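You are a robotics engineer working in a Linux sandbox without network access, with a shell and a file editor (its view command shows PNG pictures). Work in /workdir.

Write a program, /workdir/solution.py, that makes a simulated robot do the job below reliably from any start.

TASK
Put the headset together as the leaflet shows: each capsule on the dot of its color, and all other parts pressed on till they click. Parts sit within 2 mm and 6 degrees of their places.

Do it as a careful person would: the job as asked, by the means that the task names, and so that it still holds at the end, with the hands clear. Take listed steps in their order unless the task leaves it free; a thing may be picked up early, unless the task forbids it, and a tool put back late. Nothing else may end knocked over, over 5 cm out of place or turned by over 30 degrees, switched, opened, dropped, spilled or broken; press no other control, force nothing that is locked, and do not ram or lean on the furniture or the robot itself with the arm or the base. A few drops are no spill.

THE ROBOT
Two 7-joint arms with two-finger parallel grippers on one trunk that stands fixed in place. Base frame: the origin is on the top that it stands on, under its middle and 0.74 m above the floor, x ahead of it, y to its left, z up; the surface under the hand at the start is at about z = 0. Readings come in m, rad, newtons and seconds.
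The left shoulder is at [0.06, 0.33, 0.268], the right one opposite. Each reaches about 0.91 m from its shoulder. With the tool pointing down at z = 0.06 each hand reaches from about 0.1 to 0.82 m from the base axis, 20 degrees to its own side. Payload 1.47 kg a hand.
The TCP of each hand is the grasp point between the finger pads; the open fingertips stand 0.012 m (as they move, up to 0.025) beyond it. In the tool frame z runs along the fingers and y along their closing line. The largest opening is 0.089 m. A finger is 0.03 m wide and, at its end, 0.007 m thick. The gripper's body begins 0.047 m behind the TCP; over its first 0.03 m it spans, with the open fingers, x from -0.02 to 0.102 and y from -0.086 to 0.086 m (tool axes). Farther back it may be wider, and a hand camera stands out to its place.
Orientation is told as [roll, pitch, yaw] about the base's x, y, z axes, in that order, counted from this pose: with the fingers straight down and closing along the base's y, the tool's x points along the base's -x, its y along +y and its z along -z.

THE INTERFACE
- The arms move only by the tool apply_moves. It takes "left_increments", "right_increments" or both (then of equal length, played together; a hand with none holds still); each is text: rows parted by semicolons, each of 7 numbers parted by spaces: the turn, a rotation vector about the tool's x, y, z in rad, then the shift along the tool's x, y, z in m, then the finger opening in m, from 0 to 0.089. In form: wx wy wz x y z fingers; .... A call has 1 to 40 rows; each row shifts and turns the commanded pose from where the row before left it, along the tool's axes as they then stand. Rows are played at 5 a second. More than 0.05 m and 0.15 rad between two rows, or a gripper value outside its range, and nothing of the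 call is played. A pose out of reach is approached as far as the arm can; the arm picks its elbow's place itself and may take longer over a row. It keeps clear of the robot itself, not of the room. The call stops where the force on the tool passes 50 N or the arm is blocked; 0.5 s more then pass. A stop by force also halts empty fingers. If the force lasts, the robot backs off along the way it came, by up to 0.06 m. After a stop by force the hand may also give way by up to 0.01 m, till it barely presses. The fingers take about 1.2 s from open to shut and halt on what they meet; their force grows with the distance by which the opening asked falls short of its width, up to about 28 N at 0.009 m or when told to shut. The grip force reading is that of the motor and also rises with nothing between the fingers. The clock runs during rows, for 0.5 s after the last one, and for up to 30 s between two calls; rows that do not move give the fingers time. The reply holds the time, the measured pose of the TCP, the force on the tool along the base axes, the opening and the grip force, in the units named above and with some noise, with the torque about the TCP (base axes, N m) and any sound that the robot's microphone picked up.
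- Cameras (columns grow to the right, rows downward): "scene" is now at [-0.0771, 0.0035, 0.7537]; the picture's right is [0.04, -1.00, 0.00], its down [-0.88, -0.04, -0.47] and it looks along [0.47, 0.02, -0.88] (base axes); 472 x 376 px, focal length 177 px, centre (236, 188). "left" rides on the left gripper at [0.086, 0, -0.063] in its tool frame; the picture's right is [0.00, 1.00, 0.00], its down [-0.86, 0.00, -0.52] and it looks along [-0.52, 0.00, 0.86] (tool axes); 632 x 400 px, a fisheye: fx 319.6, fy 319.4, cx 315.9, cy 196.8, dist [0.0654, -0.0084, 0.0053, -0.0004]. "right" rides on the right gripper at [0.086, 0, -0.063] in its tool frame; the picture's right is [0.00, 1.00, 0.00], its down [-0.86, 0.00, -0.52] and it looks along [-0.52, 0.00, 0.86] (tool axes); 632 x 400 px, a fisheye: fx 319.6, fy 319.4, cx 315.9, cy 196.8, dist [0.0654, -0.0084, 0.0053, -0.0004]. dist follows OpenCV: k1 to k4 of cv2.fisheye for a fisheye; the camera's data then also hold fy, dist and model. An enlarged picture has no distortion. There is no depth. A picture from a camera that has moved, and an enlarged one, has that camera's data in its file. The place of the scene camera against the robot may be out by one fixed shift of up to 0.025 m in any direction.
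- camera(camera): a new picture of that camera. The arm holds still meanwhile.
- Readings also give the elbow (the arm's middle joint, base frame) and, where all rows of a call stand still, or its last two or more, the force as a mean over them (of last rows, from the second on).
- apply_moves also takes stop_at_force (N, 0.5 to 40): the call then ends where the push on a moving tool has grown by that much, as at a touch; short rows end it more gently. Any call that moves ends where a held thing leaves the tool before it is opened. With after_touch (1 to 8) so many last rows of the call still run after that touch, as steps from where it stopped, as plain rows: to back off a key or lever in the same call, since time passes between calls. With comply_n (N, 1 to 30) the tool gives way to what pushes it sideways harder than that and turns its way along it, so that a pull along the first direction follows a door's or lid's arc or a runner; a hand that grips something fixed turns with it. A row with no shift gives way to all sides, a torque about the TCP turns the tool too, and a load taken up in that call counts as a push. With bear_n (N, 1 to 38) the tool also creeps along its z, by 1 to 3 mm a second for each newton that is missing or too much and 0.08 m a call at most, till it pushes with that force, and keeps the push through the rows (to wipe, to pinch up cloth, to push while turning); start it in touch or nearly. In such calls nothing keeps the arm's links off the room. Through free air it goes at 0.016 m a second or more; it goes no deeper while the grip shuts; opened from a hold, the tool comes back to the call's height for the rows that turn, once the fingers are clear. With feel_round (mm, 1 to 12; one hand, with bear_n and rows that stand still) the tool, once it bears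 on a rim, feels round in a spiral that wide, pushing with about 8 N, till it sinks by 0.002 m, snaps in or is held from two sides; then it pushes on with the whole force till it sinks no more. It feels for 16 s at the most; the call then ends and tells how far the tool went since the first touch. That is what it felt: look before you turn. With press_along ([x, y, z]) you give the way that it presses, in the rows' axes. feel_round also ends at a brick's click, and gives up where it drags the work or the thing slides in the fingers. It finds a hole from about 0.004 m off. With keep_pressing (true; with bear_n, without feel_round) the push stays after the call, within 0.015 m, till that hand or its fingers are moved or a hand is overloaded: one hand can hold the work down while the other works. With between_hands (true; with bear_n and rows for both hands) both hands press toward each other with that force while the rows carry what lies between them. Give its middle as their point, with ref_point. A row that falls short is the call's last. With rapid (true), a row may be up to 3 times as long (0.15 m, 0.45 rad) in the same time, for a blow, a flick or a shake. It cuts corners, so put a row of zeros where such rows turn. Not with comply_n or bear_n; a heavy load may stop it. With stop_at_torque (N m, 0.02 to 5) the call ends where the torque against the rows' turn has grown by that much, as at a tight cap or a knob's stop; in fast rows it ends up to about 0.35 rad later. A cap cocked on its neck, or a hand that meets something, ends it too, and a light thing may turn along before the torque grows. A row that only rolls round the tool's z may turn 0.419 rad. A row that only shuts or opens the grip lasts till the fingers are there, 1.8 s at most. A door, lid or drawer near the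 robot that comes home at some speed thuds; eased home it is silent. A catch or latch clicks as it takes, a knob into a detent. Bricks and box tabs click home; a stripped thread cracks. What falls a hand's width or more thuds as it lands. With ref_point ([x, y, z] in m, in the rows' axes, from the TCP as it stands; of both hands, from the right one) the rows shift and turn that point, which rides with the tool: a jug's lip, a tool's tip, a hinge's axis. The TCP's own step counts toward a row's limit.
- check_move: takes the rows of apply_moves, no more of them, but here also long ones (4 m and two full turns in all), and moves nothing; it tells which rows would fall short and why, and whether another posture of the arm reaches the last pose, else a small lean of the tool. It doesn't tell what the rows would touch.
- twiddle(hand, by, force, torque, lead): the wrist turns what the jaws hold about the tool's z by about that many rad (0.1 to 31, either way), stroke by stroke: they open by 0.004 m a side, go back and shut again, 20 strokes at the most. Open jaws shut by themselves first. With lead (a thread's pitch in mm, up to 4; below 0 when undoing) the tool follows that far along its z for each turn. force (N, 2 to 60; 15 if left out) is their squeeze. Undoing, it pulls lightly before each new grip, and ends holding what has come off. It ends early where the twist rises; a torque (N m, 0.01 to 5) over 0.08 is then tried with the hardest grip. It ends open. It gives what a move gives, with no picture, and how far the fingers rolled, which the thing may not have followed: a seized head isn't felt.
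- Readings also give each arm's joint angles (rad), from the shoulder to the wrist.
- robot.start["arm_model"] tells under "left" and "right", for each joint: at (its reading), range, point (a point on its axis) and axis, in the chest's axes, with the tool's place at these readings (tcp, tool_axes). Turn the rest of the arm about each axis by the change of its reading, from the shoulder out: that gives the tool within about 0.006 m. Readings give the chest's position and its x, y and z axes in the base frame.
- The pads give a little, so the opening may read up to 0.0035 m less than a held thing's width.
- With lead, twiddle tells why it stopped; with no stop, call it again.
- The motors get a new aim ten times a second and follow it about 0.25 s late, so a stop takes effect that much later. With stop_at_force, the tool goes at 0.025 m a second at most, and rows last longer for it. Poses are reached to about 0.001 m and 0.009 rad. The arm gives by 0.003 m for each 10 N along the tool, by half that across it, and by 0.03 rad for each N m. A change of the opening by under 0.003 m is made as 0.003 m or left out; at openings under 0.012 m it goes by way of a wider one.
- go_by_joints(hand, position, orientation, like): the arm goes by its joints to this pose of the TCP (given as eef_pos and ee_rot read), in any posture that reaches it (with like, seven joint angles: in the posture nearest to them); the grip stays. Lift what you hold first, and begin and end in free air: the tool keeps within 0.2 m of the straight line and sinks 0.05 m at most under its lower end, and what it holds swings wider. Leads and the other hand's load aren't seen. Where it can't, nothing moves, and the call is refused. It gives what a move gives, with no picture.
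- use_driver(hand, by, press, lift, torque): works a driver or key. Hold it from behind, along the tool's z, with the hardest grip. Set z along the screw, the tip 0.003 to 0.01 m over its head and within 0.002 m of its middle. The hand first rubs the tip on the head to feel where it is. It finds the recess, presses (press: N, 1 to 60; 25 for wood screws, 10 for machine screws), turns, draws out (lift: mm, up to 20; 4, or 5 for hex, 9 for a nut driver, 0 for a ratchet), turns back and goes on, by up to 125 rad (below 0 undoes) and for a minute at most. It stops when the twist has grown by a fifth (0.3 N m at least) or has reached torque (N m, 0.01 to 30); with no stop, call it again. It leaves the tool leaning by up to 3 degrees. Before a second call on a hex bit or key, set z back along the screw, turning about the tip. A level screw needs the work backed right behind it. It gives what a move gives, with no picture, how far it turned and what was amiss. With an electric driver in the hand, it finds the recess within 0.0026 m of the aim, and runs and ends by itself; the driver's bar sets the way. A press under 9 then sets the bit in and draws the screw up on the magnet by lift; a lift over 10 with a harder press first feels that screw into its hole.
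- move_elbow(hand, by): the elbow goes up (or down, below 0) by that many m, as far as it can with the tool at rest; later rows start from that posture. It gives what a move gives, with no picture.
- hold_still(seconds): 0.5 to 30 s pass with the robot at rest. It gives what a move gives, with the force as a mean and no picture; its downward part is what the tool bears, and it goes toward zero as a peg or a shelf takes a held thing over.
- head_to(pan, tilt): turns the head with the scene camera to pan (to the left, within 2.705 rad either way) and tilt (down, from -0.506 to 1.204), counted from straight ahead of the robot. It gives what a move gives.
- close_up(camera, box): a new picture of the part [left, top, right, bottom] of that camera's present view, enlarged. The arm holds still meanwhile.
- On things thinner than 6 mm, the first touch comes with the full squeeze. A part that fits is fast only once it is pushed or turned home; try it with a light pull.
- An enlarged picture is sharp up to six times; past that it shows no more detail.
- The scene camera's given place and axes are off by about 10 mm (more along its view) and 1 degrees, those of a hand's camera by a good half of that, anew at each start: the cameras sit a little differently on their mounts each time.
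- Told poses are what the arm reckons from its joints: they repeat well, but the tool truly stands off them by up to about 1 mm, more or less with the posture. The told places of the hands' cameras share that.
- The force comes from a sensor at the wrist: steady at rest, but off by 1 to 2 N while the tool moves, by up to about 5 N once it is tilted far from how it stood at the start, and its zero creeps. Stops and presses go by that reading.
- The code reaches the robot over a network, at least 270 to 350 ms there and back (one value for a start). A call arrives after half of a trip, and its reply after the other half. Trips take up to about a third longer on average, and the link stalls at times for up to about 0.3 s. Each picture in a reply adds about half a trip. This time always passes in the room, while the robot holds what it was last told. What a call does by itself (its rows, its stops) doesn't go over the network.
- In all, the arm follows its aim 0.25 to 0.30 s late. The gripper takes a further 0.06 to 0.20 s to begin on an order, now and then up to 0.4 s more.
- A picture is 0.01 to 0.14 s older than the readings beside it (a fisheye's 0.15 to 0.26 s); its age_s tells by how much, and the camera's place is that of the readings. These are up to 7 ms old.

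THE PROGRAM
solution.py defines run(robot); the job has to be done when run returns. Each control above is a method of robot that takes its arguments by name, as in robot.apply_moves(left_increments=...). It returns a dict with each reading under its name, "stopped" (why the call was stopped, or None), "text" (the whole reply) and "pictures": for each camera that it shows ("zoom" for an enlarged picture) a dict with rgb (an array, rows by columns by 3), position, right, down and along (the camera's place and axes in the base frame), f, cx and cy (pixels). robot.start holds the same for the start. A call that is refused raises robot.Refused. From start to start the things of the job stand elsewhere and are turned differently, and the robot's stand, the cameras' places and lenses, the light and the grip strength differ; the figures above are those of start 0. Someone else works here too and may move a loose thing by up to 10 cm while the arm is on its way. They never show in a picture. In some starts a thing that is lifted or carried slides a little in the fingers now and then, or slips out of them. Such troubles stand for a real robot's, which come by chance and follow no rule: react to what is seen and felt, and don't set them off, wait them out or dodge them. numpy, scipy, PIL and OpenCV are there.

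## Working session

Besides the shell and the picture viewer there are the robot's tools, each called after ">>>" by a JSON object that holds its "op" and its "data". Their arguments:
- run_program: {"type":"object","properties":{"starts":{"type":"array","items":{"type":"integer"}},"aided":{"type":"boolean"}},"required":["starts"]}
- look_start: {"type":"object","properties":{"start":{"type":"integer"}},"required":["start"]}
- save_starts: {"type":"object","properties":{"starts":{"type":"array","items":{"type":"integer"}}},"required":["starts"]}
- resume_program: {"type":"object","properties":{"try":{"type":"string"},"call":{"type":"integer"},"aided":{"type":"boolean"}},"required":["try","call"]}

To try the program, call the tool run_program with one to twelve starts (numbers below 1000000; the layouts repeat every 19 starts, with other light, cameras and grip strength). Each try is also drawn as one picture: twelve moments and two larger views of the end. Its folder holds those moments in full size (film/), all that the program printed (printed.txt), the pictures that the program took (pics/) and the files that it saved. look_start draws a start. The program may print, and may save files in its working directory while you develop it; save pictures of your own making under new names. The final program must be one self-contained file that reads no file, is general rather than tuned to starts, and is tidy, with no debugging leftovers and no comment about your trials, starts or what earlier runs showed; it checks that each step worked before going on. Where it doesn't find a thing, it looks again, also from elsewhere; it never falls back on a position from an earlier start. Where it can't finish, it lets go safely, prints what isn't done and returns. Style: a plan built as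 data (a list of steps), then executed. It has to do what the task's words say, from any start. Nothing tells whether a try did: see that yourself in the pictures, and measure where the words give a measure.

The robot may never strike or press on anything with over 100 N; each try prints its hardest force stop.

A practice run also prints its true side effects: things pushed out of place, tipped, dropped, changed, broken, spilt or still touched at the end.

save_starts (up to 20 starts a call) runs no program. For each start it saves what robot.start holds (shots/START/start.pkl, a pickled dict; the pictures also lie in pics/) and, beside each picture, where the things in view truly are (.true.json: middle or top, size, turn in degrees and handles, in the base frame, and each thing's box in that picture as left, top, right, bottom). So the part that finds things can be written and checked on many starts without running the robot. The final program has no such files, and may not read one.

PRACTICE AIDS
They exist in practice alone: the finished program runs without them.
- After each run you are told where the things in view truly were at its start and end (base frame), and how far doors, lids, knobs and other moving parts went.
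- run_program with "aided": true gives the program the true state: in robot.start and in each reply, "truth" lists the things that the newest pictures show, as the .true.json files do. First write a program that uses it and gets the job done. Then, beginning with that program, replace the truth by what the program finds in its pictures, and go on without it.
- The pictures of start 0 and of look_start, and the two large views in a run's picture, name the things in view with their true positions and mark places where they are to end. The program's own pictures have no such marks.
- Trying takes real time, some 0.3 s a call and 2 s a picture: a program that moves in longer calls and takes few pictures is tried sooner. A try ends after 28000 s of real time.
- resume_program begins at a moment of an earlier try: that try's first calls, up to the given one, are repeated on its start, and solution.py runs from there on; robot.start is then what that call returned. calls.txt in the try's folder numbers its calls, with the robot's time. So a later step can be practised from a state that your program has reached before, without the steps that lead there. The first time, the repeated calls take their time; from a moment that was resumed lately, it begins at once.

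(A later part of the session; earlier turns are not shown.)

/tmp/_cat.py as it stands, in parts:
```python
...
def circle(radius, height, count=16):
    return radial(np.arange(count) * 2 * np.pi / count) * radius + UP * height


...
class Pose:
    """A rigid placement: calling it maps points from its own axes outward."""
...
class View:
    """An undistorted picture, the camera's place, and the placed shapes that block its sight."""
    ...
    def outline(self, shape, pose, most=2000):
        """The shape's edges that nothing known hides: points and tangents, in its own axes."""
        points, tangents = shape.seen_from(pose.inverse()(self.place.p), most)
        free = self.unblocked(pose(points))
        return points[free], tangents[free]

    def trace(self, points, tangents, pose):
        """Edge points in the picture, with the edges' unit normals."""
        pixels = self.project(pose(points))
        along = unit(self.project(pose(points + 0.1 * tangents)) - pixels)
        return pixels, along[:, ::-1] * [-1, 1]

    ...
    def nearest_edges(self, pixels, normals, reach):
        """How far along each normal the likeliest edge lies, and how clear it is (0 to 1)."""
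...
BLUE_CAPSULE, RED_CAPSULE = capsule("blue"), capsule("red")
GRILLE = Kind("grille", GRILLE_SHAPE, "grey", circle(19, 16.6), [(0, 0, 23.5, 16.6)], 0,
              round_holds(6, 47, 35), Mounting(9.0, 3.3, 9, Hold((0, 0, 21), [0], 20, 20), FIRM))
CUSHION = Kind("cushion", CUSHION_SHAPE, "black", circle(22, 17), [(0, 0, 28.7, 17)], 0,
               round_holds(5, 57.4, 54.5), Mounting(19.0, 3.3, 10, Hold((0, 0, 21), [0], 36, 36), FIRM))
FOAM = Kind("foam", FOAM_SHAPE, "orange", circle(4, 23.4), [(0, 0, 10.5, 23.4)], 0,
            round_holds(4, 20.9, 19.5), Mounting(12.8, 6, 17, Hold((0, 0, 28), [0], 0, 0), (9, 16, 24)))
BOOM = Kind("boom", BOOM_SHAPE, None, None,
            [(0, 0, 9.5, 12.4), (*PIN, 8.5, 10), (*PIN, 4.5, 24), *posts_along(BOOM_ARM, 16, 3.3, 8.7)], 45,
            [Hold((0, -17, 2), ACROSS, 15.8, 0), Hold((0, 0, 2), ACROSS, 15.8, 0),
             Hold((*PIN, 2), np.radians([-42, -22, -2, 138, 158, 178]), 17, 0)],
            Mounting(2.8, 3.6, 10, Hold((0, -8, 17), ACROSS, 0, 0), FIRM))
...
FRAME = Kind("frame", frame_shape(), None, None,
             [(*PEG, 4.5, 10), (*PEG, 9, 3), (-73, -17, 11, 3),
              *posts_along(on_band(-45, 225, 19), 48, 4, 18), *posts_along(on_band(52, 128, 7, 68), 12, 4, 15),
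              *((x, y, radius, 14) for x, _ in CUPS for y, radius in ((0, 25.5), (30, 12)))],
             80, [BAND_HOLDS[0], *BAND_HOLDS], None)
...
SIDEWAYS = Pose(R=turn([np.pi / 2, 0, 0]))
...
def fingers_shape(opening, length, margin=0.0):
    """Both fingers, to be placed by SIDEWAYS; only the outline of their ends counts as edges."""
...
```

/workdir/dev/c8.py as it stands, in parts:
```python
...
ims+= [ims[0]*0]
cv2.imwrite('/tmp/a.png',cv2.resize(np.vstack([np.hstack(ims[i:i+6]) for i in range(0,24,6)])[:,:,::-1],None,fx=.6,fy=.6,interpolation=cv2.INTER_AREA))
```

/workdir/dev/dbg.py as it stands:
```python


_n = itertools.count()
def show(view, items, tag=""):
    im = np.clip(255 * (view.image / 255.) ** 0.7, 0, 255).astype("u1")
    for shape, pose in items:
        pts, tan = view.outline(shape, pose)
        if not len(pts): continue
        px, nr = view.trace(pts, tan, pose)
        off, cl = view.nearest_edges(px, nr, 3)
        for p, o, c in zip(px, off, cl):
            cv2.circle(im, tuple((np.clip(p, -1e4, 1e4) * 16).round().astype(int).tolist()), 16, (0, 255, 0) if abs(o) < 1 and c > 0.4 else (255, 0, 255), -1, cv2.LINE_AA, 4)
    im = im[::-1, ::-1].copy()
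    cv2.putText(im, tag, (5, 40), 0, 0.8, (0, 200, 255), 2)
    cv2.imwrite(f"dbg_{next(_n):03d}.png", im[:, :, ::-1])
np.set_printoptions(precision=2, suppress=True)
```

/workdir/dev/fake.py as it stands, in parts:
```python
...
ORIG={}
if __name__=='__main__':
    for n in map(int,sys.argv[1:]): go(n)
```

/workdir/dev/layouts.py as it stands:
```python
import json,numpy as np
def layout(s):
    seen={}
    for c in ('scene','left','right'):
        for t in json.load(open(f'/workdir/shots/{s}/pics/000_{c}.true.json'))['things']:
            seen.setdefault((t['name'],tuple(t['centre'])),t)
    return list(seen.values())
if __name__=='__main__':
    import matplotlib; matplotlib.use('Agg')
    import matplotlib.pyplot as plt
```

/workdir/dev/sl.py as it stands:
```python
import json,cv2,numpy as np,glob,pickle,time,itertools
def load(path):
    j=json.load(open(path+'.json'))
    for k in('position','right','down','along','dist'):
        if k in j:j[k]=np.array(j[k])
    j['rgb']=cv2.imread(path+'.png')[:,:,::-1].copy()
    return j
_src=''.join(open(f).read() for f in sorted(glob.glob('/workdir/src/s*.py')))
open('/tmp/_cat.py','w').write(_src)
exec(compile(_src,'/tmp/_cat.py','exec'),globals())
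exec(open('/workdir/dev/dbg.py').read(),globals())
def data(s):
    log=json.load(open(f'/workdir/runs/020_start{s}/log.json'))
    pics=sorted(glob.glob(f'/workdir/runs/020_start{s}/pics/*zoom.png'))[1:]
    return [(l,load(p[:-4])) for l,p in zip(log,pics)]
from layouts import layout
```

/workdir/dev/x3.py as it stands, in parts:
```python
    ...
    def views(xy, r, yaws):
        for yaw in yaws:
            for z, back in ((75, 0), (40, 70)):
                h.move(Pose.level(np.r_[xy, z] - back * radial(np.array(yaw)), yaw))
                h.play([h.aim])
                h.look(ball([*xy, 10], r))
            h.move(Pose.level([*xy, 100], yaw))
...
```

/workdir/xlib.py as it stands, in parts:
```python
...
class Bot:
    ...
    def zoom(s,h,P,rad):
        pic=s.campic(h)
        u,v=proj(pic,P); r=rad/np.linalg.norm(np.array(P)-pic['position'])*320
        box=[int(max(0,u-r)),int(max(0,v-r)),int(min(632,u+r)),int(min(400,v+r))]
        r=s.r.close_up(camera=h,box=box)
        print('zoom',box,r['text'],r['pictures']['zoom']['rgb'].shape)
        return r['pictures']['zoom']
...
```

```bash
cd /workdir/runs/021_start0; ls; cut -c1-260 log.txt | head -150
```

```text
calls.txt
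film
film.png
log.txt
pics
printed.txt
solution.py
views.json
[3s c3]    picture 0 left [420.5 193.9 266.1] y0.00 open 40.2
[3s c3]    camera left [-80.2   2.7  50.8]
[7s c6]    picture 1 right [ 435.  -157.8  250.9] y0.00 open 40.2
[7s c6]    camera right [-86.6   2.8  67.4]
[7s c6] done: get bearings
[25s c11]    picture 2 right [358.5 -79.3 300.2] y-0.85 t0.54 open 88.9
[25s c11]     fit frame r5/200 q0.73/1519 [330.8   9.9   0. ] y-1.56 moved 1.7
[25s c11]     fit frame r5/200 q0.73/1518 [330.9   9.9   0. ] y-1.56 moved 1.6
[25s c11]     fit frame r5/200 q0.55/1503 [330.2   9.8  -0. ] y1.58 moved 2.1
[25s c11]     fit frame r5/200 q0.69/1523 [330.2   9.9   0. ] y-1.57 moved 2.1
[25s c11]     fit frame r5/200 q0.56/1500 [330.5   9.8   0. ] y1.58 moved 1.8
[25s c11]     fit frame r5/200 q0.54/1504 [330.1   9.9  -0. ] y1.57 moved 2.2
[25s c11]     fit blue capsule r5/200 q0.76/308 [ 186.4 -133.4   -0. ] y-0.00 moved 0.4
[25s c11]     fit blue capsule r5/200 q0.78/309 [254.4 238.8  -0. ] y0.00 moved 1.4
[25s c11]     fit blue capsule r5/200 q0.76/308 [ 186.4 -133.3    0. ] y-0.00 moved 8.7
[25s c11]     fit red capsule r5/200 q0.78/309 [254.4 238.8  -0. ] y0.00 moved 1.4
[25s c11]     fit red capsule r5/200 q0.75/309 [254.4 238.7   0. ] y0.00 moved 9.3
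[25s c11]     fit grille r5/200 q0.48/198 [339.8 202.4  -0. ] y0.00 moved 0.2
[25s c11]     fit grille r5/200 q0.47/198 [ 164.2 -242.2    0. ] y0.00 moved 1.6
[25s c11]     fit grille r5/200 q0.45/198 [ 154.5 -239.    -0. ] y-0.00 moved 0.9
[25s c11]     fit grille r5/200 q0.48/198 [339.8 202.4  -0. ] y0.00 moved 0.2
[25s c11]     fit grille r5/200 q0.47/198 [ 164.2 -242.2    0. ] y0.00 moved 1.6
[25s c11]     fit grille r5/200 q0.45/198 [ 154.5 -239.    -0. ] y-0.00 moved 0.9
[25s c11]     fit cushion r5/200 q0.79/174 [334.6 203.4   0. ] y0.00 moved 4.0
[25s c11]     fit cushion r5/200 q0.80/172 [ 159.2 -241.1    0. ] y-0.00 moved 6.7
[25s c11]     fit cushion r5/200 q0.80/172 [ 159.2 -241.1    0. ] y-0.00 moved 2.4
[25s c11]     fit cushion r5/200 q0.79/174 [334.6 203.4  -0. ] y-0.00 moved 5.2
[25s c11]     fit cushion r5/200 q0.47/174 [335.5 199.4  -0. ] y-0.00 moved 7.3
[25s c11]     fit cushion r5/200 q0.45/172 [ 163.  -238.3   -0. ] y-0.00 moved 6.6
[25s c11]     fit cushion r5/200 q0.79/174 [334.6 203.4   0. ] y0.00 moved 4.0
[25s c11]     fit cushion r5/200 q0.79/174 [334.6 203.4  -0. ] y-0.00 moved 5.2
[25s c11]     fit cushion r5/200 q0.47/174 [335.5 199.4  -0. ] y-0.00 moved 7.3
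[25s c11]     fit cushion r5/200 q0.40/174 [333.6 197.7  -0. ] y0.00 moved 7.2
[25s c11]     fit foam r5/200 q0.91/98 [ 372.2 -192.1   -0. ] y0.00 moved 1.8
[25s c11]   missing: ['grille', 'grille', 'boom']
[25s c11]    no path left [460.  329.5 329.8] y3.14 -> [-199.8  180.   330. ] y0.52
[25s c11]    no path left [460.  329.5 329.8] y3.14 -> [-199.8  480.   330. ] y-0.52
[25s c11]    no path left [460.  329.5 329.8] y3.14 -> [-286.4  130.   330. ] y0.52
[25s c11]    no path left [460.  329.5 329.8] y3.14 -> [-222.8   47.2  330. ] y0.79
[43s c14]    picture 3 right [315.3 112.5 300.1] y-0.49 t0.54 open 88.9
[43s c14]     fit frame r5/200 q0.66/1604 [330.2  10.    0. ] y-1.56 moved 0.6
[43s c14]     fit blue capsule r5/200 q0.77/250 [ 186.7 -133.8   -0. ] y0.00 moved 0.6
[43s c14]     fit red capsule r5/200 q0.77/308 [254.  237.9  -0. ] y0.00 moved 1.0
[43s c14]     fit cushion r5/200 q0.96/154 [334.  202.8  -0. ] y-0.00 moved 0.9
[43s c14]   missing: ['grille', 'grille', 'boom']
[43s c14]    no path left [460.  329.5 329.8] y3.14 -> [-199.8  180.   330. ] y0.52
[43s c14]    no path left [460.  329.5 329.8] y3.14 -> [-199.8  480.   330. ] y-0.52
[43s c14]    no path left [460.  329.5 329.8] y3.14 -> [-286.4  130.   330. ] y0.52
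[43s c14]    no path left [460.  329.5 329.8] y3.14 -> [-222.8   47.2  330. ] y0.79
[54s c17]    picture 4 right [ 313.6 -238.3  301. ] y-1.19 t0.19 open 88.9
[54s c17]     fit blue capsule r5/200 q0.80/307 [ 187.2 -134.    -0. ] y0.00 moved 0.5
[54s c17]     fit cushion r5/200 q0.74/170 [ 160.2 -242.1   -0. ] y-0.00 moved 1.4
[54s c17]     fit foam r5/200 q0.93/94 [ 372.8 -192.6   -0. ] y0.00 moved 0.8
[54s c17]     fit grille r5/200 q0.68/192 [ 326.4 -117.9    0. ] y0.00 moved 1.5
[54s c17]     fit grille r5/200 q0.61/197 [ 480.8 -250.5    0. ] y-0.00 moved 1.5
[54s c17]     fit grille r5/200 q0.61/191 [ 326.5 -119.5    0. ] y0.00 moved 6.7
[54s c17]     fit grille r5/200 q0.60/197 [ 480.7 -250.5    0. ] y-0.00 moved 8.0
[54s c17]     fit grille r5/200 q0.61/197 [ 480.8 -250.5    0. ] y-0.00 moved 1.5
[54s c17]     fit grille r5/200 q0.60/197 [ 480.7 -250.5    0. ] y-0.00 moved 8.0
[54s c17]   missing: ['boom']
[65s c20]    picture 5 left [450.4 330.5 300.2] y-2.34 t0.20 open 88.9
[65s c20]     fit red capsule r5/200 q0.73/308 [255.  236.3  -0. ] y0.00 moved 1.9
[65s c20]     fit cushion r5/200 q0.56/170 [337.4 204.1  -0. ] y-0.00 moved 3.7
[65s c20]     fit boom r5/200 q0.60/497 [533.  379.1  -0. ] y-1.45 moved 1.7
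[65s c20]     fit boom r5/200 q0.41/515 [545.3 363.4   0. ] y-1.67 moved 1.7
[65s c20]     fit boom r5/200 q0.60/497 [533. 379.  -0.] y-1.45 moved 6.3
[65s c20]   missing: []
[65s c20] done: lay out frame
[65s c20]  pick blue capsule [ 187.2 -134.    -0. ] y0.00
[75s c22]   approach right cost 0.2 [ 187.2 -134.    35.1] y-1.57 twist 0.6
[76s c24]    picture 6 right [ 186.1 -133.    80.7] y-1.57 open 42.1
[76s c24]     fit blue capsule r12/110 q0.76/306 [ 187.6 -134.1    0. ] y-1.57 moved 0.4
[81s c26]    feel 5 N -> False at [ 0.6  0.7 -0.5] z34.6 clicks 0 F[-0.3 -0.3  0. ]
[84s c29]    picture 7 right [ 188.1 -133.5   34.6] y-1.56 open 28.1
[84s c29]     fit blue capsule r4/110 q0.74/264 [ 188.2 -134.3    0. ] y-1.57 moved 0.6
[87s c30]  place blue capsule onto the blue dot
[95s c34]   approach right cost 0.0 [330.2  60.5  39.7] y-2.60 twist -0.4
[95s c35]    picture 8 right [304.9  44.5  84.8] y-2.60 open 28.1
[95s c35]     load q0.79/211 shift [-0. -0.  0.] tilt 0.01
[95s c35]     fit frame r10/60 q0.63/750 [331.1   9.5   0. ] y-1.56 moved 1.1
[95s c35]     fit frame r1/20 q0.65/365 [331.1   9.5   0. ] y-1.56 moved 0.0
[104s c38]    lined up [-0.1  0.1 -0.4]
[106s c39]    feel 4 N -> False at [-0.1  0.4  0.9] z40.6 clicks 0 F[-0.2 -0.7  0.1]
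[110s c41]  press blue capsule onto the blue dot
[112s c43]   approach right cost 0.0 [330.5  59.5  51.4] y-2.61 twist -0.4
[114s c45]    picture 9 right [305.3  43.8  96.4] y-2.61 open 19.5
[114s c45]     fit frame r10/60 q0.59/572 [331.2   9.6  -0. ] y-1.56 moved 0.1
[114s c45]     fit blue capsule r4/200 q0.77/274 [330.8  59.7   5.1] y-1.56 moved 0.2
[114s c45] done: blue capsule onto the blue dot
[114s c45]  pick red capsule [255.  236.3  -0. ] y0.00
[114s c45]    no path left [319.  479.3 330.3] y-2.62 -> [-199.8  480.   330. ] y-0.52
[114s c45]    no path left [319.  479.3 330.3] y-2.62 -> [-286.4  130.   330. ] y0.52
[114s c45]    no path left [319.  479.3 330.3] y-2.62 -> [-199.8  180.   330. ] y0.52
[114s c45]    no path left [319.  479.3 330.3] y-2.62 -> [-222.8   47.2  330. ] y0.79
[119s c47]   approach right cost 0.5 [255.  236.3  35.1] y-2.36 twist -0.5
[121s c49]    picture 10 right [254.7 236.6  79.4] y-2.36 open 41.7
[121s c49]     fit red capsule r12/110 q0.78/307 [254.7 236.5   0. ] y-2.36 moved 0.4
[126s c51]    feel 5 N -> False at [-0.2  0.3  0.1] z35.2 clicks 0 F[-0.3 -0.5  0.1]
[129s c54]    picture 11 right [254.4 236.8  35.5] y-2.35 open 28.1
[129s c54]     fit red capsule r4/110 q0.56/267 [254.3 236.5   0. ] y-2.36 moved 0.3
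[132s c55]  place red capsule onto the red dot
[132s c55]    no path left [319.  479.3 330.3] y-2.62 -> [-199.8  480.   330. ] y-0.52
[132s c55]    no path left [319.  479.3 330.3] y-2.62 -> [-286.4  130.   330. ] y0.52
[132s c55]    no path left [319.  479.3 330.3] y-2.62 -> [-199.8  180.   330. ] y0.52
[132s c55]    no path left [319.  479.3 330.3] y-2.62 -> [-222.8   47.2  330. ] y0.79
[137s c57]   approach right cost 0.1 [331.9 -40.2  40.6] y-2.86 twist -0.5
[137s c58]    picture 12 right [302.1 -48.6  84.2] y-2.86 open 28.1
[137s c58]     load q0.74/214 shift [-0.1 -0.1  0. ] tilt 0.00
[137s c58]     fit frame r10/60 q0.66/607 [330.8   9.4  -0. ] y-1.56 moved 0.4
[137s c58]     fit frame r1/20 q0.68/361 [330.7   9.4  -0. ] y-1.56 moved 0.0
[150s c63]    lined up [-0.1 -0.6  0.1]
[152s c64]    feel 4 N -> True at [0.5 1.1 6.9] z47.5 clicks 0 F[-0.2 -0.7 -0.1]
[157s c67]   approach right cost 0.1 [331.5 -40.4  40.6] y-2.86 twist -0.5
[157s c68]    picture 13 right [303.3 -48.   84.7] y-2.85 open 28.1
[157s c68]     load q0.73/216 shift [-0.1 -0.1  0. ] tilt 0.01
[157s c68]     fit frame r10/60 q0.71/604 [331.4  10.2  -0. ] y-1.56 moved 1.1
[157s c68]     fit frame r1/20 q0.71/356 [331.3  10.2  -0. ] y-1.56 moved 0.0
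[170s c73]    lined up [0.3 0.2 0.3]
[173s c74]    feel 4 N -> False at [0.4 0.3 0.1] z40.7 clicks 0 F[-0.1 -0.2 -0.1]
[176s c76]  press red capsule onto the red dot
[179s c78]   approach right cost 0.1 [332.  -39.8  51.4] y-2.87 twist -0.5
[180s c80]    picture 14 right [303.2 -47.8  95.6] y-2.87 open 19.5
[180s c80]     fit frame r10/60 q0.68/434 [331.4  10.   -0. ] y-1.56 moved 0.2
[180s c80]     fit red capsule r4/200 q0.81/274 [332.  -39.7   5.1] y-1.56 moved 0.3
[180s c80] done: red capsule onto the red dot
[180s c80]  pick grille [ 326.4 -117.9    0. ] y0.00
[184s c82]   approach right cost 0.0 [ 326.4 -117.9   29.3] y-2.62 twist -0.1
[186s c84]    picture 15 right [ 326.  -118.6   74.6] y-2.62 open 60.5
[186s c84]     fit grille r12/110 q0.44/193 [ 326.6 -118.4    0. ] y-2.62 moved 0.6
[191s c86]    feel 5 N -> False at [ 0.3  0.5 -0.5] z28.8 clicks 0 F[-0.3 -0.2  0.2]
[194s c89]    picture 16 right [ 326.9 -117.9   28.9] y-2.62 open 46.0
[194s c89]     fit grille r4/110 q0.40/146 [ 326.5 -118.4    0. ] y-2.62 moved 0.1
[197s c90]  place grille onto the blue dot
[201s c92]   approach right cost 0.0 [331.2  60.5  37.9] y-2.61 twist -0.4
[201s c93]    picture 17 right [305.2  45.4  83. ] y-2.61 open 46.0
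[201s c93]     load q0.63/111 shift [-0.1 -0.2  0. ] tilt 0.00
[201s c93]     fit frame r10/60 q0.60/574 [331.4  10.1  -0. ] y-1.56 moved 0.1
[201s c93]     fit blue capsule r4/200 q0.83/274 [330.9  60.3   5.1] y-1.56 moved 0.2
[201s c93]     fit frame r1/29.5 q0.64/391 [331.3  10.1  -0. ] y-1.56 moved 0.0
[212s c97]    lined up [ 0.1 -0.2  0.2]
[215s c98]    feel 4 N -> True at [0.3 0.4 1.5] z39.4 clicks 0 F[-0.3 -0.3  0.7]
[218s c100]  press grille onto the blue dot
[221s c102]   approach right cost 0.0 [330.8  60.1  55.3] y-2.61 twist -0.4
[222s c104]    picture 18 right [305.1  45.   99.8] y-2.61 open 19.9
[222s c104]     fit frame r10/60 q0.60/263 [331.8  10.6  -0. ] y-1.56 moved 0.8
[222s c104]     fit grille r4/200 q0.47/190 [331.3  60.9  10. ] y-1.56 moved 0.3
[230s c106]     ! stopped in row 13 (right hand): the force on the tool changed by as much as was asked; the commanded pose now lies on the row's line, as far along as the tool got | heard snap
[230s c106]    feel 24 N -> True at [ 0.1  1.2 17.9] z51.2 clicks 1 F[-0.6 -1.   2.8]
[232s c107] done: grille onto the blue dot
[232s c107]  pick grille [ 480.8 -250.5    0. ] y-0.00
```

View /workdir/runs/021_start0/film.png

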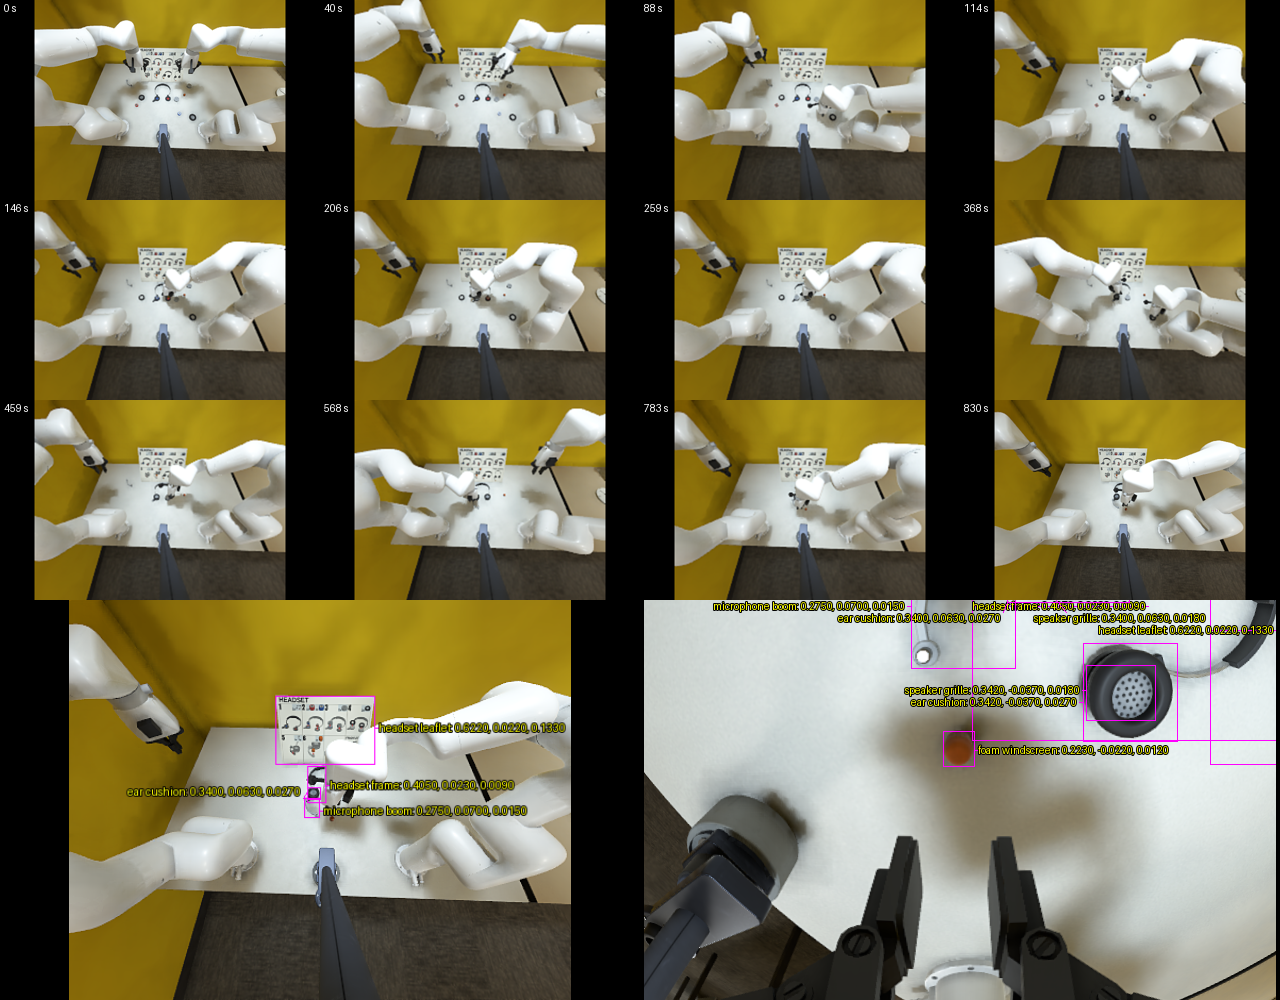

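```bash
cd /workdir/runs/021_start0; sed -n '151,$p' log.txt | grep -v 'r5/200\|no path left \[.*330\. \]' | sed 's/stopped in row.*as was asked.*| //' | cut -c1-330 | head -190
```

```text
[236s c109]   approach right cost 0.6 [ 480.8 -250.5   29.3] y2.62 twist -0.7
[238s c111]    picture 19 right [ 481.1 -250.5   73.1] y2.62 open 61.2
[238s c111]     fit grille r12/110 q0.48/194 [ 480.3 -251.     0. ] y2.62 moved 0.7
[243s c113]    feel 5 N -> False at [ 0.5  0.7 -0.2] z29.1 clicks 1 F[-0.3  0.1  0.2]
[246s c116]    picture 20 right [ 480.8 -250.4   29.3] y2.62 open 46.8
[246s c116]     fit grille r4/110 q0.35/160 [ 480.3 -249.8    0. ] y2.62 moved 1.2
[249s c117]  place grille onto the red dot
[254s c119]   approach right cost 0.1 [333.1 -39.5  38.3] y-2.87 twist -0.5
[254s c120]    picture 21 right [305.3 -46.9  83. ] y-2.87 open 46.8
[254s c120]     load q0.60/122 shift [-0.1  0.1  0. ] tilt 0.00
[254s c120]     fit frame r10/60 q0.66/430 [332.7  12.5  -0. ] y-1.56 moved 2.1
[254s c120]     fit red capsule r4/200 q0.81/273 [333.2 -37.3   5.1] y-1.56 moved 0.2
[254s c120]     fit frame r1/29.5 q0.68/379 [332.7  12.5  -0. ] y-1.56 moved 0.0
[267s c125]    lined up [ 0.  -0.6 -0.5]
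[270s c126]    feel 4 N -> True at [-0.3  0.3  1.2] z39.5 clicks 1 F[-0.1 -0.4  0.5]
[273s c128]  press grille onto the red dot
[276s c130]   approach right cost 0.1 [333.2 -37.5  55.3] y-2.87 twist -0.5
[277s c132]    picture 22 right [304.6 -45.5  99.8] y-2.87 open 19.9
[277s c132]     fit frame r10/60 q0.55/124 [332.6  12.3  -0. ] y-1.55 moved 0.5
[277s c132]     fit grille r4/200 q0.49/190 [333.9 -37.1  10. ] y-1.55 moved 0.7
[284s c134]     ! heard snap
[284s c134]    feel 24 N -> True at [ 2.3  2.3 17.8] z51.1 clicks 2 F[-0.6 -0.8  2. ]
[286s c135] done: grille onto the red dot
[286s c135]  pick cushion [337.4 204.1  -0. ] y-0.00
[296s c139]   approach left cost 0.0 [337.4 204.1  26.6] y2.62 twist -0.1
[297s c141]    picture 23 left [336.2 204.2  71.2] y2.62 open 71.0
[297s c141]     fit cushion r12/110 q0.58/170 [334.6 201.9   0. ] y2.62 moved 3.6
[302s c143]    feel 5 N -> False at [-0.1 -0.1 -0.1] z26.5 clicks 0 F[-0.3  0.   0.3]
[305s c144]     ! stopped in row 1 (left hand): the held thing left the tool; the commanded pose is now the measured one | heard None
[307s c147]    picture 24 left [334.2 201.8  26.5] y2.62 open 55.0
[307s c147]     fit cushion r4/110 q0.51/161 [334.3 201.8   0. ] y2.62 moved 0.3
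[310s c148]  place cushion onto the blue dot
[313s c150]   approach left cost 0.3 [331.5  62.4  45.5] y2.38 twist 0.0
[313s c151]    picture 25 left [310.2  82.9  89.7] y2.38 open 55.0
[313s c151]     load q0.49/137 shift [ 0.1 -0.1 -0. ] tilt 0.01
[313s c151]     fit frame r10/60 q0.69/331 [334.5  14.8   0. ] y-1.55 moved 3.3
[313s c151]     fit frame r1/34.7 q0.76/266 [334.6  14.8   0. ] y-1.55 moved 0.0
[322s c154]    lined up [-0.   0.2  0.3]
[324s c155]    feel 4 N -> False at [ 0.6 -0.2  0.5] z46.0 clicks 0 F[-0.8  0.5  3.2]
[328s c157]  press cushion onto the blue dot
[330s c159]   approach left cost 0.0 [333.7  64.8  64.3] y2.37 twist 0.0
[332s c161]    picture 26 left [312.3  85.5 109.1] y2.37 open 35.5
[332s c161]     fit frame r10/60 q0.58/112 [334.5  14.4   0. ] y-1.56 moved 0.5
[332s c161]     fit cushion r4/200 q0.61/158 [334.2  64.1  20. ] y-1.56 moved 0.4
[339s c163]     ! heard snap
[339s c163]    feel 24 N -> True at [ 1.1 -1.2 18. ] z60.3 clicks 1 F[ 0.3 -0.1  1.8]
[341s c164] done: cushion onto the blue dot
[341s c164]  pick cushion [ 160.2 -242.1   -0. ] y-0.00
[349s c167]    cannot follow left [333.8  64.3 104.6] y2.37 [285.1 -95.2 104.6] y3.02 [ 160.2 -242.1  104.6] y-2.62 [ 160.2 -242.1   71.6] y-2.62 [ 160.2 -242.1   26.6] y-2.62 left hand would fall short: row 5, 6, 7 (row 5: the arm would meet the other arm; short by 0.043 m and 0.14 rad; no clear posture reaches the last pose fr
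[349s c168]    cannot follow left [333.8  64.3 104.6] y2.37 [ 160.2 -242.1  104.6] y-2.62 [ 160.2 -242.1   71.6] y-2.62 [ 160.2 -242.1   26.6] y-2.62 left hand would fall short: row 4, 5, 6 (row 4: the arm would meet the other arm; short by 0.046 m and 0.175 rad; no clear posture reaches the last pose from here; it does with the
[349s c169]    cannot follow left [333.8  64.3 104.6] y2.37 [285.1 -95.2 104.6] y-3.14 [ 160.2 -242.1  104.6] y-2.36 [ 160.2 -242.1   71.6] y-2.36 [ 160.2 -242.1   26.6] y-2.36 left hand would fall short: row 5, 6, 7 (row 5: the arm would meet the other arm; short by 0.043 m and 0.157 rad; no clear posture reaches the last pose 
[349s c170]    cannot follow left [333.8  64.3 104.6] y2.37 [ 160.2 -242.1  104.6] y-2.36 [ 160.2 -242.1   71.6] y-2.36 [ 160.2 -242.1   26.6] y-2.36 left hand would fall short: row 5, 6, 7 (row 5: the arm would meet the other arm; short by 0.045 m and 0.192 rad; no clear posture reaches the last pose from here; it does with the
[349s c171]    cannot follow left [333.8  64.3 104.6] y2.37 [285.1 -95.2 104.6] y-3.01 [ 160.2 -242.1  104.6] y-2.09 [ 160.2 -242.1   71.6] y-2.09 [ 160.2 -242.1   26.6] y-2.09 left hand would fall short: row 5, 6, 7 (row 5: the arm would meet the other arm; short by 0.044 m and 0.209 rad; no clear posture reaches the last pose 
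[349s c172]    cannot follow left [333.8  64.3 104.6] y2.37 [ 160.2 -242.1  104.6] y-2.09 [ 160.2 -242.1   71.6] y-2.09 [ 160.2 -242.1   26.6] y-2.09 left hand would fall short: row 5, 6, 7 (row 5: the arm would meet the other arm; short by 0.045 m and 0.244 rad; no clear posture reaches the last pose from here; it does with the
[349s c173]    cannot follow left [333.8  64.3 104.6] y2.37 [285.1 -95.2 104.6] y2.89 [ 160.2 -242.1  104.6] y-2.88 [ 160.2 -242.1   71.6] y-2.88 [ 160.2 -242.1   26.6] y-2.88 left hand would fall short: row 5, 6, 7 (row 5: the arm would meet the other arm; short by 0.044 m and 0.122 rad; no clear posture reaches the last pose f
[349s c174]    cannot follow left [333.8  64.3 104.6] y2.37 [ 160.2 -242.1  104.6] y-2.88 [ 160.2 -242.1   71.6] y-2.88 [ 160.2 -242.1   26.6] y-2.88 left hand would fall short: row 4, 5, 6 (row 4: the arm would meet the other arm; short by 0.046 m and 0.14 rad; no clear posture reaches the last pose from here; it does with the 
[349s c174] setback at cushion onto the red dot: no hand gets there
[349s c174]  pick cushion [ 160.2 -242.1   -0. ] y-0.00
[349s c175]    cannot follow left [333.8  64.3 104.6] y2.37 [285.1 -95.2 104.6] y2.36 [ 160.2 -242.1  104.6] y2.36 [ 160.2 -242.1   71.6] y2.36 [ 160.2 -242.1   26.6] y2.36 left hand would fall short: row 5, 6, 7 (row 5: the arm would meet the other arm; short by 0.059 m and 0.0 rad; no clear posture reaches the last pose from h
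[349s c176]    cannot follow left [333.8  64.3 104.6] y2.37 [ 160.2 -242.1  104.6] y2.36 [ 160.2 -242.1   71.6] y2.36 [ 160.2 -242.1   26.6] y2.36 left hand would fall short: row 4, 5, 6 (row 4: the arm would meet the other arm; short by 0.061 m and 0.0 rad; no clear posture reaches the last pose from here; it does with the tool
[349s c177]    cannot follow left [333.8  64.3 104.6] y2.37 [285.1 -95.2 104.6] y2.23 [ 160.2 -242.1  104.6] y2.09 [ 160.2 -242.1   71.6] y2.09 [ 160.2 -242.1   26.6] y2.09 left hand would fall short: row 5, 6, 7 (row 5: the arm would meet the other arm; short by 0.059 m and 0.035 rad; no clear posture reaches the last pose from
[349s c178]    cannot follow left [333.8  64.3 104.6] y2.37 [ 160.2 -242.1  104.6] y2.09 [ 160.2 -242.1   71.6] y2.09 [ 160.2 -242.1   26.6] y2.09 left hand would fall short: row 4, 5, 6 (row 4: the arm would meet the other arm; short by 0.061 m and 0.052 rad; no clear posture reaches the last pose from here; it does with the to
[349s c179]    cannot follow left [333.8  64.3 104.6] y2.37 [285.1 -95.2 104.6] y0.79 [ 160.2 -242.1  104.6] y-0.79 [ 160.2 -242.1   71.6] y-0.79 [ 160.2 -242.1   26.6] y-0.79 left hand would fall short: row 9, 10, 11 (row 9: the arm would meet the other arm; short by 0.048 m and 0.401 rad; no clear posture reaches the last pose
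[349s c180]    cannot follow left [333.8  64.3 104.6] y2.37 [ 160.2 -242.1  104.6] y-0.79 [ 160.2 -242.1   71.6] y-0.79 [ 160.2 -242.1   26.6] y-0.79 left hand would fall short: row 8, 9, 10 (row 8: the arm would meet the other arm; short by 0.05 m and 0.436 rad; no clear posture reaches the last pose from here; it does with the
[349s c181]    cannot follow left [333.8  64.3 104.6] y2.37 [285.1 -95.2 104.6] y2.49 [ 160.2 -242.1  104.6] y2.62 [ 160.2 -242.1   71.6] y2.62 [ 160.2 -242.1   26.6] y2.62 left hand would fall short: row 5, 6, 7 (row 5: the arm would meet the other arm; short by 0.057 m and 0.035 rad; no clear posture reaches the last pose from
[349s c182]    cannot follow left [333.8  64.3 104.6] y2.37 [ 160.2 -242.1  104.6] y2.62 [ 160.2 -242.1   71.6] y2.62 [ 160.2 -242.1   26.6] y2.62 left hand would fall short: row 4, 5, 6 (row 4: the arm would meet the other arm; short by 0.061 m and 0.052 rad; no clear posture reaches the last pose from here; it does with the to
[349s c182] setback at cushion onto the red dot: no hand gets there
[349s c182] shift cushion from [ 160.2 -242.1   -0. ] y-0.00
[349s c182]  pick cushion [ 160.2 -242.1   -0. ] y-0.00
[368s c184]   approach right cost 2.0 [ 158.7 -243.6   26.1] y-2.36 t0.26 twist 0.1
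[370s c186]    picture 27 right [ 159.9 -244.7   71.7] y-2.36 t0.26 open 71.0
[370s c186]     fit cushion r12/110 q0.46/183 [ 160.1 -242.5    0. ] y-2.36 moved 0.4
[376s c188]    feel 5 N -> False at [-0.2 -0.3 -0.6] z25.5 clicks 2 F[-0.4  0.2  0.2]
[379s c191]    picture 28 right [ 158.4 -244.3   25.5] y-2.36 t0.26 open 55.4
[379s c191]     fit cushion r4/110 q0.33/160 [ 160.8 -241.9    0. ] y-2.36 moved 0.9
[381s c192] setback at cushion onto the red dot: the grip on the cushion is not right
[383s c193] shift cushion from [ 160.1 -242.5    0. ] y-2.36
[383s c193]  pick cushion [ 160.1 -242.5    0. ] y-2.36
[390s c195]   approach right cost 3.1 [ 163.9 -242.5   26.9] y3.14 t0.52 twist -0.7
[392s c197]    picture 29 right [ 164.1 -242.6   72.3] y-3.14 t0.52 open 71.4
[392s c197]     fit cushion r12/110 q0.59/180 [ 160.6 -242.4    0. ] y3.14 moved 0.5
[392s c197] setback at cushion onto the red dot: the cushion is not where it was
[401s c202]    picture 30 right [ 266.  -156.6  299.8] y-2.45 t0.20 open 88.9
[401s c202]   missing: []
[401s c202] shift cushion from [ 160.9 -241.9   -0. ] y-0.00
[401s c202]  pick cushion [ 160.9 -241.9   -0. ] y-0.00
[411s c204]   approach right cost 3.3 [ 160.9 -238.1   26.9] y-1.57 t0.52 twist 0.8
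[413s c206]    picture 31 right [ 161.1 -238.3   72.2] y-1.57 t0.52 open 71.0
[413s c206]     fit cushion r12/110 q0.52/183 [ 160.5 -242.3    0. ] y-1.57 moved 0.6
[418s c208]    feel 5 N -> False at [-0.3  0.2  0.5] z27.4 clicks 2 F[-0.5 -0.1  0. ]
[420s c209]     ! stopped in row 1 (right hand): the held thing left the tool; the commanded pose is now the measured one | heard None
[422s c212]    picture 32 right [ 160.1 -238.4   26.8] y-1.57 t0.53 open 55.4
[422s c212]     fit cushion r4/110 q0.41/118 [ 160.4 -243.2    0. ] y-1.57 moved 0.8
[425s c213]  put down cushion near [ 200.9 -121.9    0. ] y-0.00
[429s c215]   approach right cost 1.6 [ 200.6 -117.2   26.8] y-1.57 t0.53 twist 0.6
[434s c216]    feel 4 N -> True at [-0.3 -0.2  1.4] z26.7 clicks 2 F[-0.8  0.3  0.8]
[437s c218]  pick cushion [ 200.9 -121.9    0. ] y-1.57
[440s c220]   approach right cost 0.1 [ 200.9 -121.9   26.6] y-1.57 twist 0.6
[442s c222]    picture 33 right [ 200.7 -122.3   71.7] y-1.57 open 71.0
[442s c222]     fit cushion r12/110 q0.58/172 [ 200.6 -121.7    0. ] y-1.57 moved 0.4
[447s c224]    feel 5 N -> False at [0.2 0.9 0.3] z26.9 clicks 2 F[-0.3 -0.5 -0.3]
[450s c227]    picture 34 right [ 200.7 -121.1   26.7] y-1.57 open 55.0
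[450s c227]     fit cushion r4/110 q0.39/163 [ 200.7 -122.5    0. ] y-1.57 moved 0.7
[453s c228]  place cushion onto the red dot
[459s c232]   approach right cost 0.4 [335.4 -34.3  45.7] y-1.82 twist 0.5
[459s c233]    picture 35 right [328.1 -63.5  91.5] y-1.81 open 55.0
[459s c233]     load q0.43/137 shift [-0.3 -0.1 -0. ] tilt 0.00
[459s c233]     fit frame r10/60 q0.61/302 [336.2  13.3   0. ] y-1.54 moved 2.6
[459s c233]     fit frame r1/34.7 q0.63/275 [336.2  13.3   0. ] y-1.54 moved 0.0
[470s c237]    lined up [ 0.3  0.1 -0.1]
[472s c238]    feel 4 N -> False at [0.3 0.5 0.6] z46.3 clicks 2 F[-0.3  0.5  1.7]
[476s c240]  press cushion onto the red dot
[478s c242]   approach right cost 0.1 [337.5 -36.7  64.3] y-1.81 twist 0.5
[480s c244]    picture 36 right [331.1 -65.7 109.6] y-1.81 open 35.5
[480s c244]     fit frame r10/60 q0.38/51 [341.5  17.4   0. ] y-1.63 moved 4.3
[480s c244] setback at cushion onto the red dot: the frame is not where it was
[485s c247]    picture 37 right [358.2 -78.3 300. ] y-1.64 t0.54 open 88.9
[485s c247]   missing: []
[485s c247]  press cushion onto the red dot
[494s c249]   approach right cost 0.1 [338.9 -34.3  64.3] y-1.81 twist 0.5
[496s c251]    picture 38 right [332.6 -64.  109.6] y-1.81 open 36.3
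[496s c251]     fit frame r10/60 q0.53/70 [336.6  13.8  -0. ] y-1.53 moved 1.9
[496s c251]     fit cushion r4/200 q0.53/164 [338.3 -35.8  20. ] y-1.53 moved 0.6
[503s c253]     ! heard snap
[503s c253]    feel 24 N -> True at [ 0.5  1.2 18.2] z60.5 clicks 3 F[-0.3  0.6  1.3]
[505s c254] done: cushion onto the red dot
[505s c254]  pick boom [533. 379.  -0.] y-1.45
[509s c256]   approach left cost 0.0 [516.2 377.   27.4] y-3.02 twist 0.0
[510s c258]    picture 39 left [515.5 376.8  72.6] y-3.02 open 29.6
[510s c258]     fit boom r12/110 q0.62/224 [533.3 379.4   0. ] y-1.45 moved 0.5
[516s c260]    feel 5 N -> False at [-0.5 -0.4 -0.4] z27.0 clicks 1 F[ 0.  -0.1  0.3]
[519s c263]    picture 40 left [515.9 377.2  27.2] y-3.03 open 16.0
[519s c263]     fit boom r4/110 q0.65/158 [533. 379.   0.] y-1.46 moved 0.4
[522s c264]  place boom onto the peg
[533s c268]   approach left cost 1.6 [288.6  95.8  30. ] y-3.10 twist 0.8
[533s c269]    picture 41 left [258.9  93.9  74.3] y-3.09 open 16.0
[533s c269]     load q0.74/120 shift [ 0.1 -0.1  0. ] tilt 0.08
[533s c269]     fit frame r10/60 q0.60/228 [338.7  15.7   0. ] y-1.55 moved 4.7
[533s c269]     fit frame r1/15.5 q0.63/134 [338.8  15.6   0. ] y-1.55 moved 0.1
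[540s c271]    lined up [0.  0.2 0.3]
[542s c272]     ! heard None
[542s c272]    feel 4 N -> True at [ 0.  -0.5  6.1] z36.1 clicks 1 F[-0.4  0.   0.3]
[547s c275]   approach left cost 1.6 [292.6  98.6  30. ] y-3.12 twist 0.8
[547s c276]    picture 42 left [262.4  97.5  74.2] y-3.11 t0.01 open 16.0
[547s c276]     load q0.74/123 shift [ 0.  -0.1  0. ] tilt 0.10
[547s c276]     fit frame r10/60 q0.55/234 [338.6  15.6   0. ] y-1.55 moved 0.2
[547s c276]     fit frame r1/15.5 q0.60/124 [338.7  15.6   0. ] y-1.55 moved 0.1
[560s c281]    lined up [0.4 0.1 0. ]
[562s c282]     ! heard None
[562s c282]    feel 4 N -> True at [-0.2 -0.5  1.6] z31.6 clicks 1 F[-0.4  0.   2. ]
[566s c284]  press boom onto the peg
[568s c286]   approach left cost 1.4 [302.   98.9  44.2] y-3.12 twist 0.8
[570s c288]    picture 43 left [272.3  98.6  88.9] y-3.12 open 0.0
[570s c288]     fit frame r10/60 q0.56/125 [338.8  15.3   0. ] y-1.53 moved 1.8
[570s c288]     fit boom r4/200 q0.51/196 [307.3  98.1   3.8] y-1.54 moved 1.1
[577s c290]     ! heard snap
[577s c290]    feel 24 N -> True at [ 2.9 -2.2 18.9] z41.1 clicks 2 F[-0.2  0.1  0.4]
[579s c291] done: boom onto the peg
[579s c291]  pick foam [ 373.3 -191.6   -0. ] y0.00
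[583s c293]   approach right cost 0.0 [ 373.3 -191.6   29.3] y-2.62 twist 0.1
[584s c295]    picture 44 right [ 373.1 -191.6   74.3] y-2.62 open 35.5
[584s c295]     fit foam r12/110 q0.71/98 [ 372.7 -192.9    0. ] y-2.62 moved 1.4
[589s c297]    feel 5 N -> False at [ 0.5  0.6 -0.1] z29.2 clicks 3 F[-0.2 -0.1  0.3]
[592s c300]    picture 45 right [ 373.2 -192.6   29.1] y-2.62 open 19.5
[592s c300]     fit foam r4/110 q0.54/65 [ 372.5 -193.     0. ] y-2.62 moved 0.2
[595s c301]  place foam onto the pin
[606s c305]   approach right cost 0.2 [237.2  43.7  41.9] y-2.06 twist -0.0
[606s c306]    picture 46 right [222.9  16.6  85.6] y-2.06 open 19.5
[606s c306]     load q0.88/38 shift [ 0.3 -0.  -0. ] tilt 0.00
[606s c306]     fit frame r10/60 q0.60/244 [339.8  15.1   0. ] y-1.54 moved 1.5
[606s c306]     fit frame r1/16.5 q0.61/207 [339.8  15.1   0. ] y-1.54 moved 0.0
[619s c311]    lined up [-0.1 -0.8 -0.3]
[622s c312]    feel 4 N -> False at [0.5 0.9 0.4] z42.3 clicks 3 F[-0.4  0.   0.8]
[622s c313]    picture 47 right [239.   45.4  42.3] y-2.07 t0.01 open 19.5
[622s c313]     load q0.25/66 shift [0.2 0.3 0. ] tilt 0.01
[622s c313] setback at foam onto the pin: the foam has slid in the fingers
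[625s c314]  put down foam near [238.4  44.5  60.6] y-2.06
[628s c316]   approach right cost 4.1 [198.8   5.2  29.1] y-2.07 twist -0.1
[633s c317]    feel 4 N -> False at [-0.3 -0.3  0.9] z28.5 clicks 3 F[-0.2 -0.3  0.1]
[636s c319]  pick foam [198.4   4.5   0. ] y-2.06
[639s c321]   approach right cost 0.0 [198.4   4.5  29.3] y-2.06 twist -0.1
[640s c323]    picture 48 right [198.    4.2  74.9] y-2.06 open 34.7
[640s c323]     fit foam r12/110 q0.73/98 [198.    3.8   0. ] y-2.06 moved 0.8
[645s c325]    feel 5 N -> False at [ 0.3 -0.3 -0.6] z28.7 clicks 3 F[-0.2 -0.2  0.2]
[648s c328]    picture 49 right [198.2   3.4  28.8] y-2.06 open 19.9
[648s c328]     fit foam r4/110 q0.58/69 [198.3   3.5   0. ] y-2.06 moved 0.4
[651s c329]  place foam onto the pin
[653s c331]   approach right cost 0.2 [238.   43.7  41.6] y-2.06 twist -0.0
[653s c332]    picture 50 right [223.9  16.8  86.5] y-2.05 open 19.9
[653s c332]     load q0.95/41 shift [ 0.3 -0.  -0. ] tilt 0.00
```

```bash
cd /workdir; cat > dev/ov.py <<'E'
"""ov.py RUN cols scale n n n: overlays of the last fits in these pictures -> /tmp/a.png"""
import sys; sys.path.insert(0,'/workdir/dev')
from sl import *
KINDS={k.name:k for k in (BLUE_CAPSULE,RED_CAPSULE,GRILLE,CUSHION,FOAM,BOOM,FRAME)}
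class Run:
    def __init__(s,name):
        s.dir=glob.glob(f'/workdir/runs/{name}')[0]; s.V=json.load(open(s.dir+'/views.json'))
        s.pics=sorted(glob.glob(s.dir+'/pics/*zoom.png'))
    def view(s,n):
        d=s.V.get(str(n))
        P=lambda a:Pose(a[0],np.array(a[1]))
        v=View(load(s.pics[n][:-4]),P(d['place']),[(fingers_shape(d['opening'],70,.8),P(d['hand'])*SIDEWAYS)]); v.hand=P(d['hand'])
        v.fits=[(f[0],P(f[1:3]),f[3]) for f in d['fits']]
        return v
    def held(s,n):
        for k in range(n,0,-1):
            for f in s.V.get(str(k),{'fits':[]})['fits']:
                if k<n and f[0] in KINDS and f[0]!='frame' and abs(f[1][2])<.5: return f[0]
def draw(v,items,tag='',dots=True):
    im=np.clip(255*(v.image/255.)**0.6,0,255).astype('u1')
    for shape,pose in items if dots else []:
        pts,tan=v.outline(shape,pose)
        if not len(pts): continue
        px,nr=v.trace(pts,tan,pose); off,cl=v.nearest_edges(px,nr,3)
        for p,o,c in zip(px,off,cl):
            cv2.circle(im,tuple((np.clip(p,-1e4,1e4)*16).round().astype(int).tolist()),18,(0,255,0) if abs(o)<1 and c>.4 else (255,255,0) if c>.4 else (255,0,255),-1,cv2.LINE_AA,4)
    im=cv2.resize(im[::-1,::-1],(632,632)); cv2.putText(im,tag,(5,30),0,.9,(0,200,255),2); return im
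def sheet(ims,cols,scale=1,out='/tmp/a.png'):
    ims=ims+[ims[0]*0]*(-len(ims)%cols)
    cv2.imwrite(out,cv2.resize(np.vstack([np.hstack(ims[i:i+cols]) for i in range(0,len(ims),cols)])[:,:,::-1],None,fx=scale,fy=scale,interpolation=cv2.INTER_AREA))
if __name__=='__main__':
    r=Run(sys.argv[1]); ims=[]
    for a in sys.argv[4:]:
        n=int(a.rstrip('r'))
        if a.endswith('r') or str(n) not in r.V:
            im=cv2.resize((255*(cv2.imread(r.pics[n])[::-1,::-1,::-1]/255.)**.6).astype('u1'),(632,632)); cv2.putText(im,str(n),(5,30),0,.9,(0,200,255),2); ims.append(im); continue
        v=r.view(n); last={(r.held(n) if k=='load' else k):p for k,p,q in v.fits}
        ims.append(draw(v,[(KINDS[k].shape,p) for k,p in last.items()],str(n)))
    sheet(ims,int(sys.argv[2]),float(sys.argv[3]))
E
python3 dev/ov.py 021* 3 0.9 15 20 28 36 46 47; grep -A1 'picture.* 4[0-9]\.[0-9]\] .*open 19\|picture.* 4[0-9]\. \] .*open 19' runs/021_start0/log.txt | grep load
```

```text
[622s c313]     load q0.25/66 shift [0.2 0.3 0. ] tilt 0.01
[663s c336]     load q0.08/66 shift [-0.1  0.  -0. ] tilt 0.00
```

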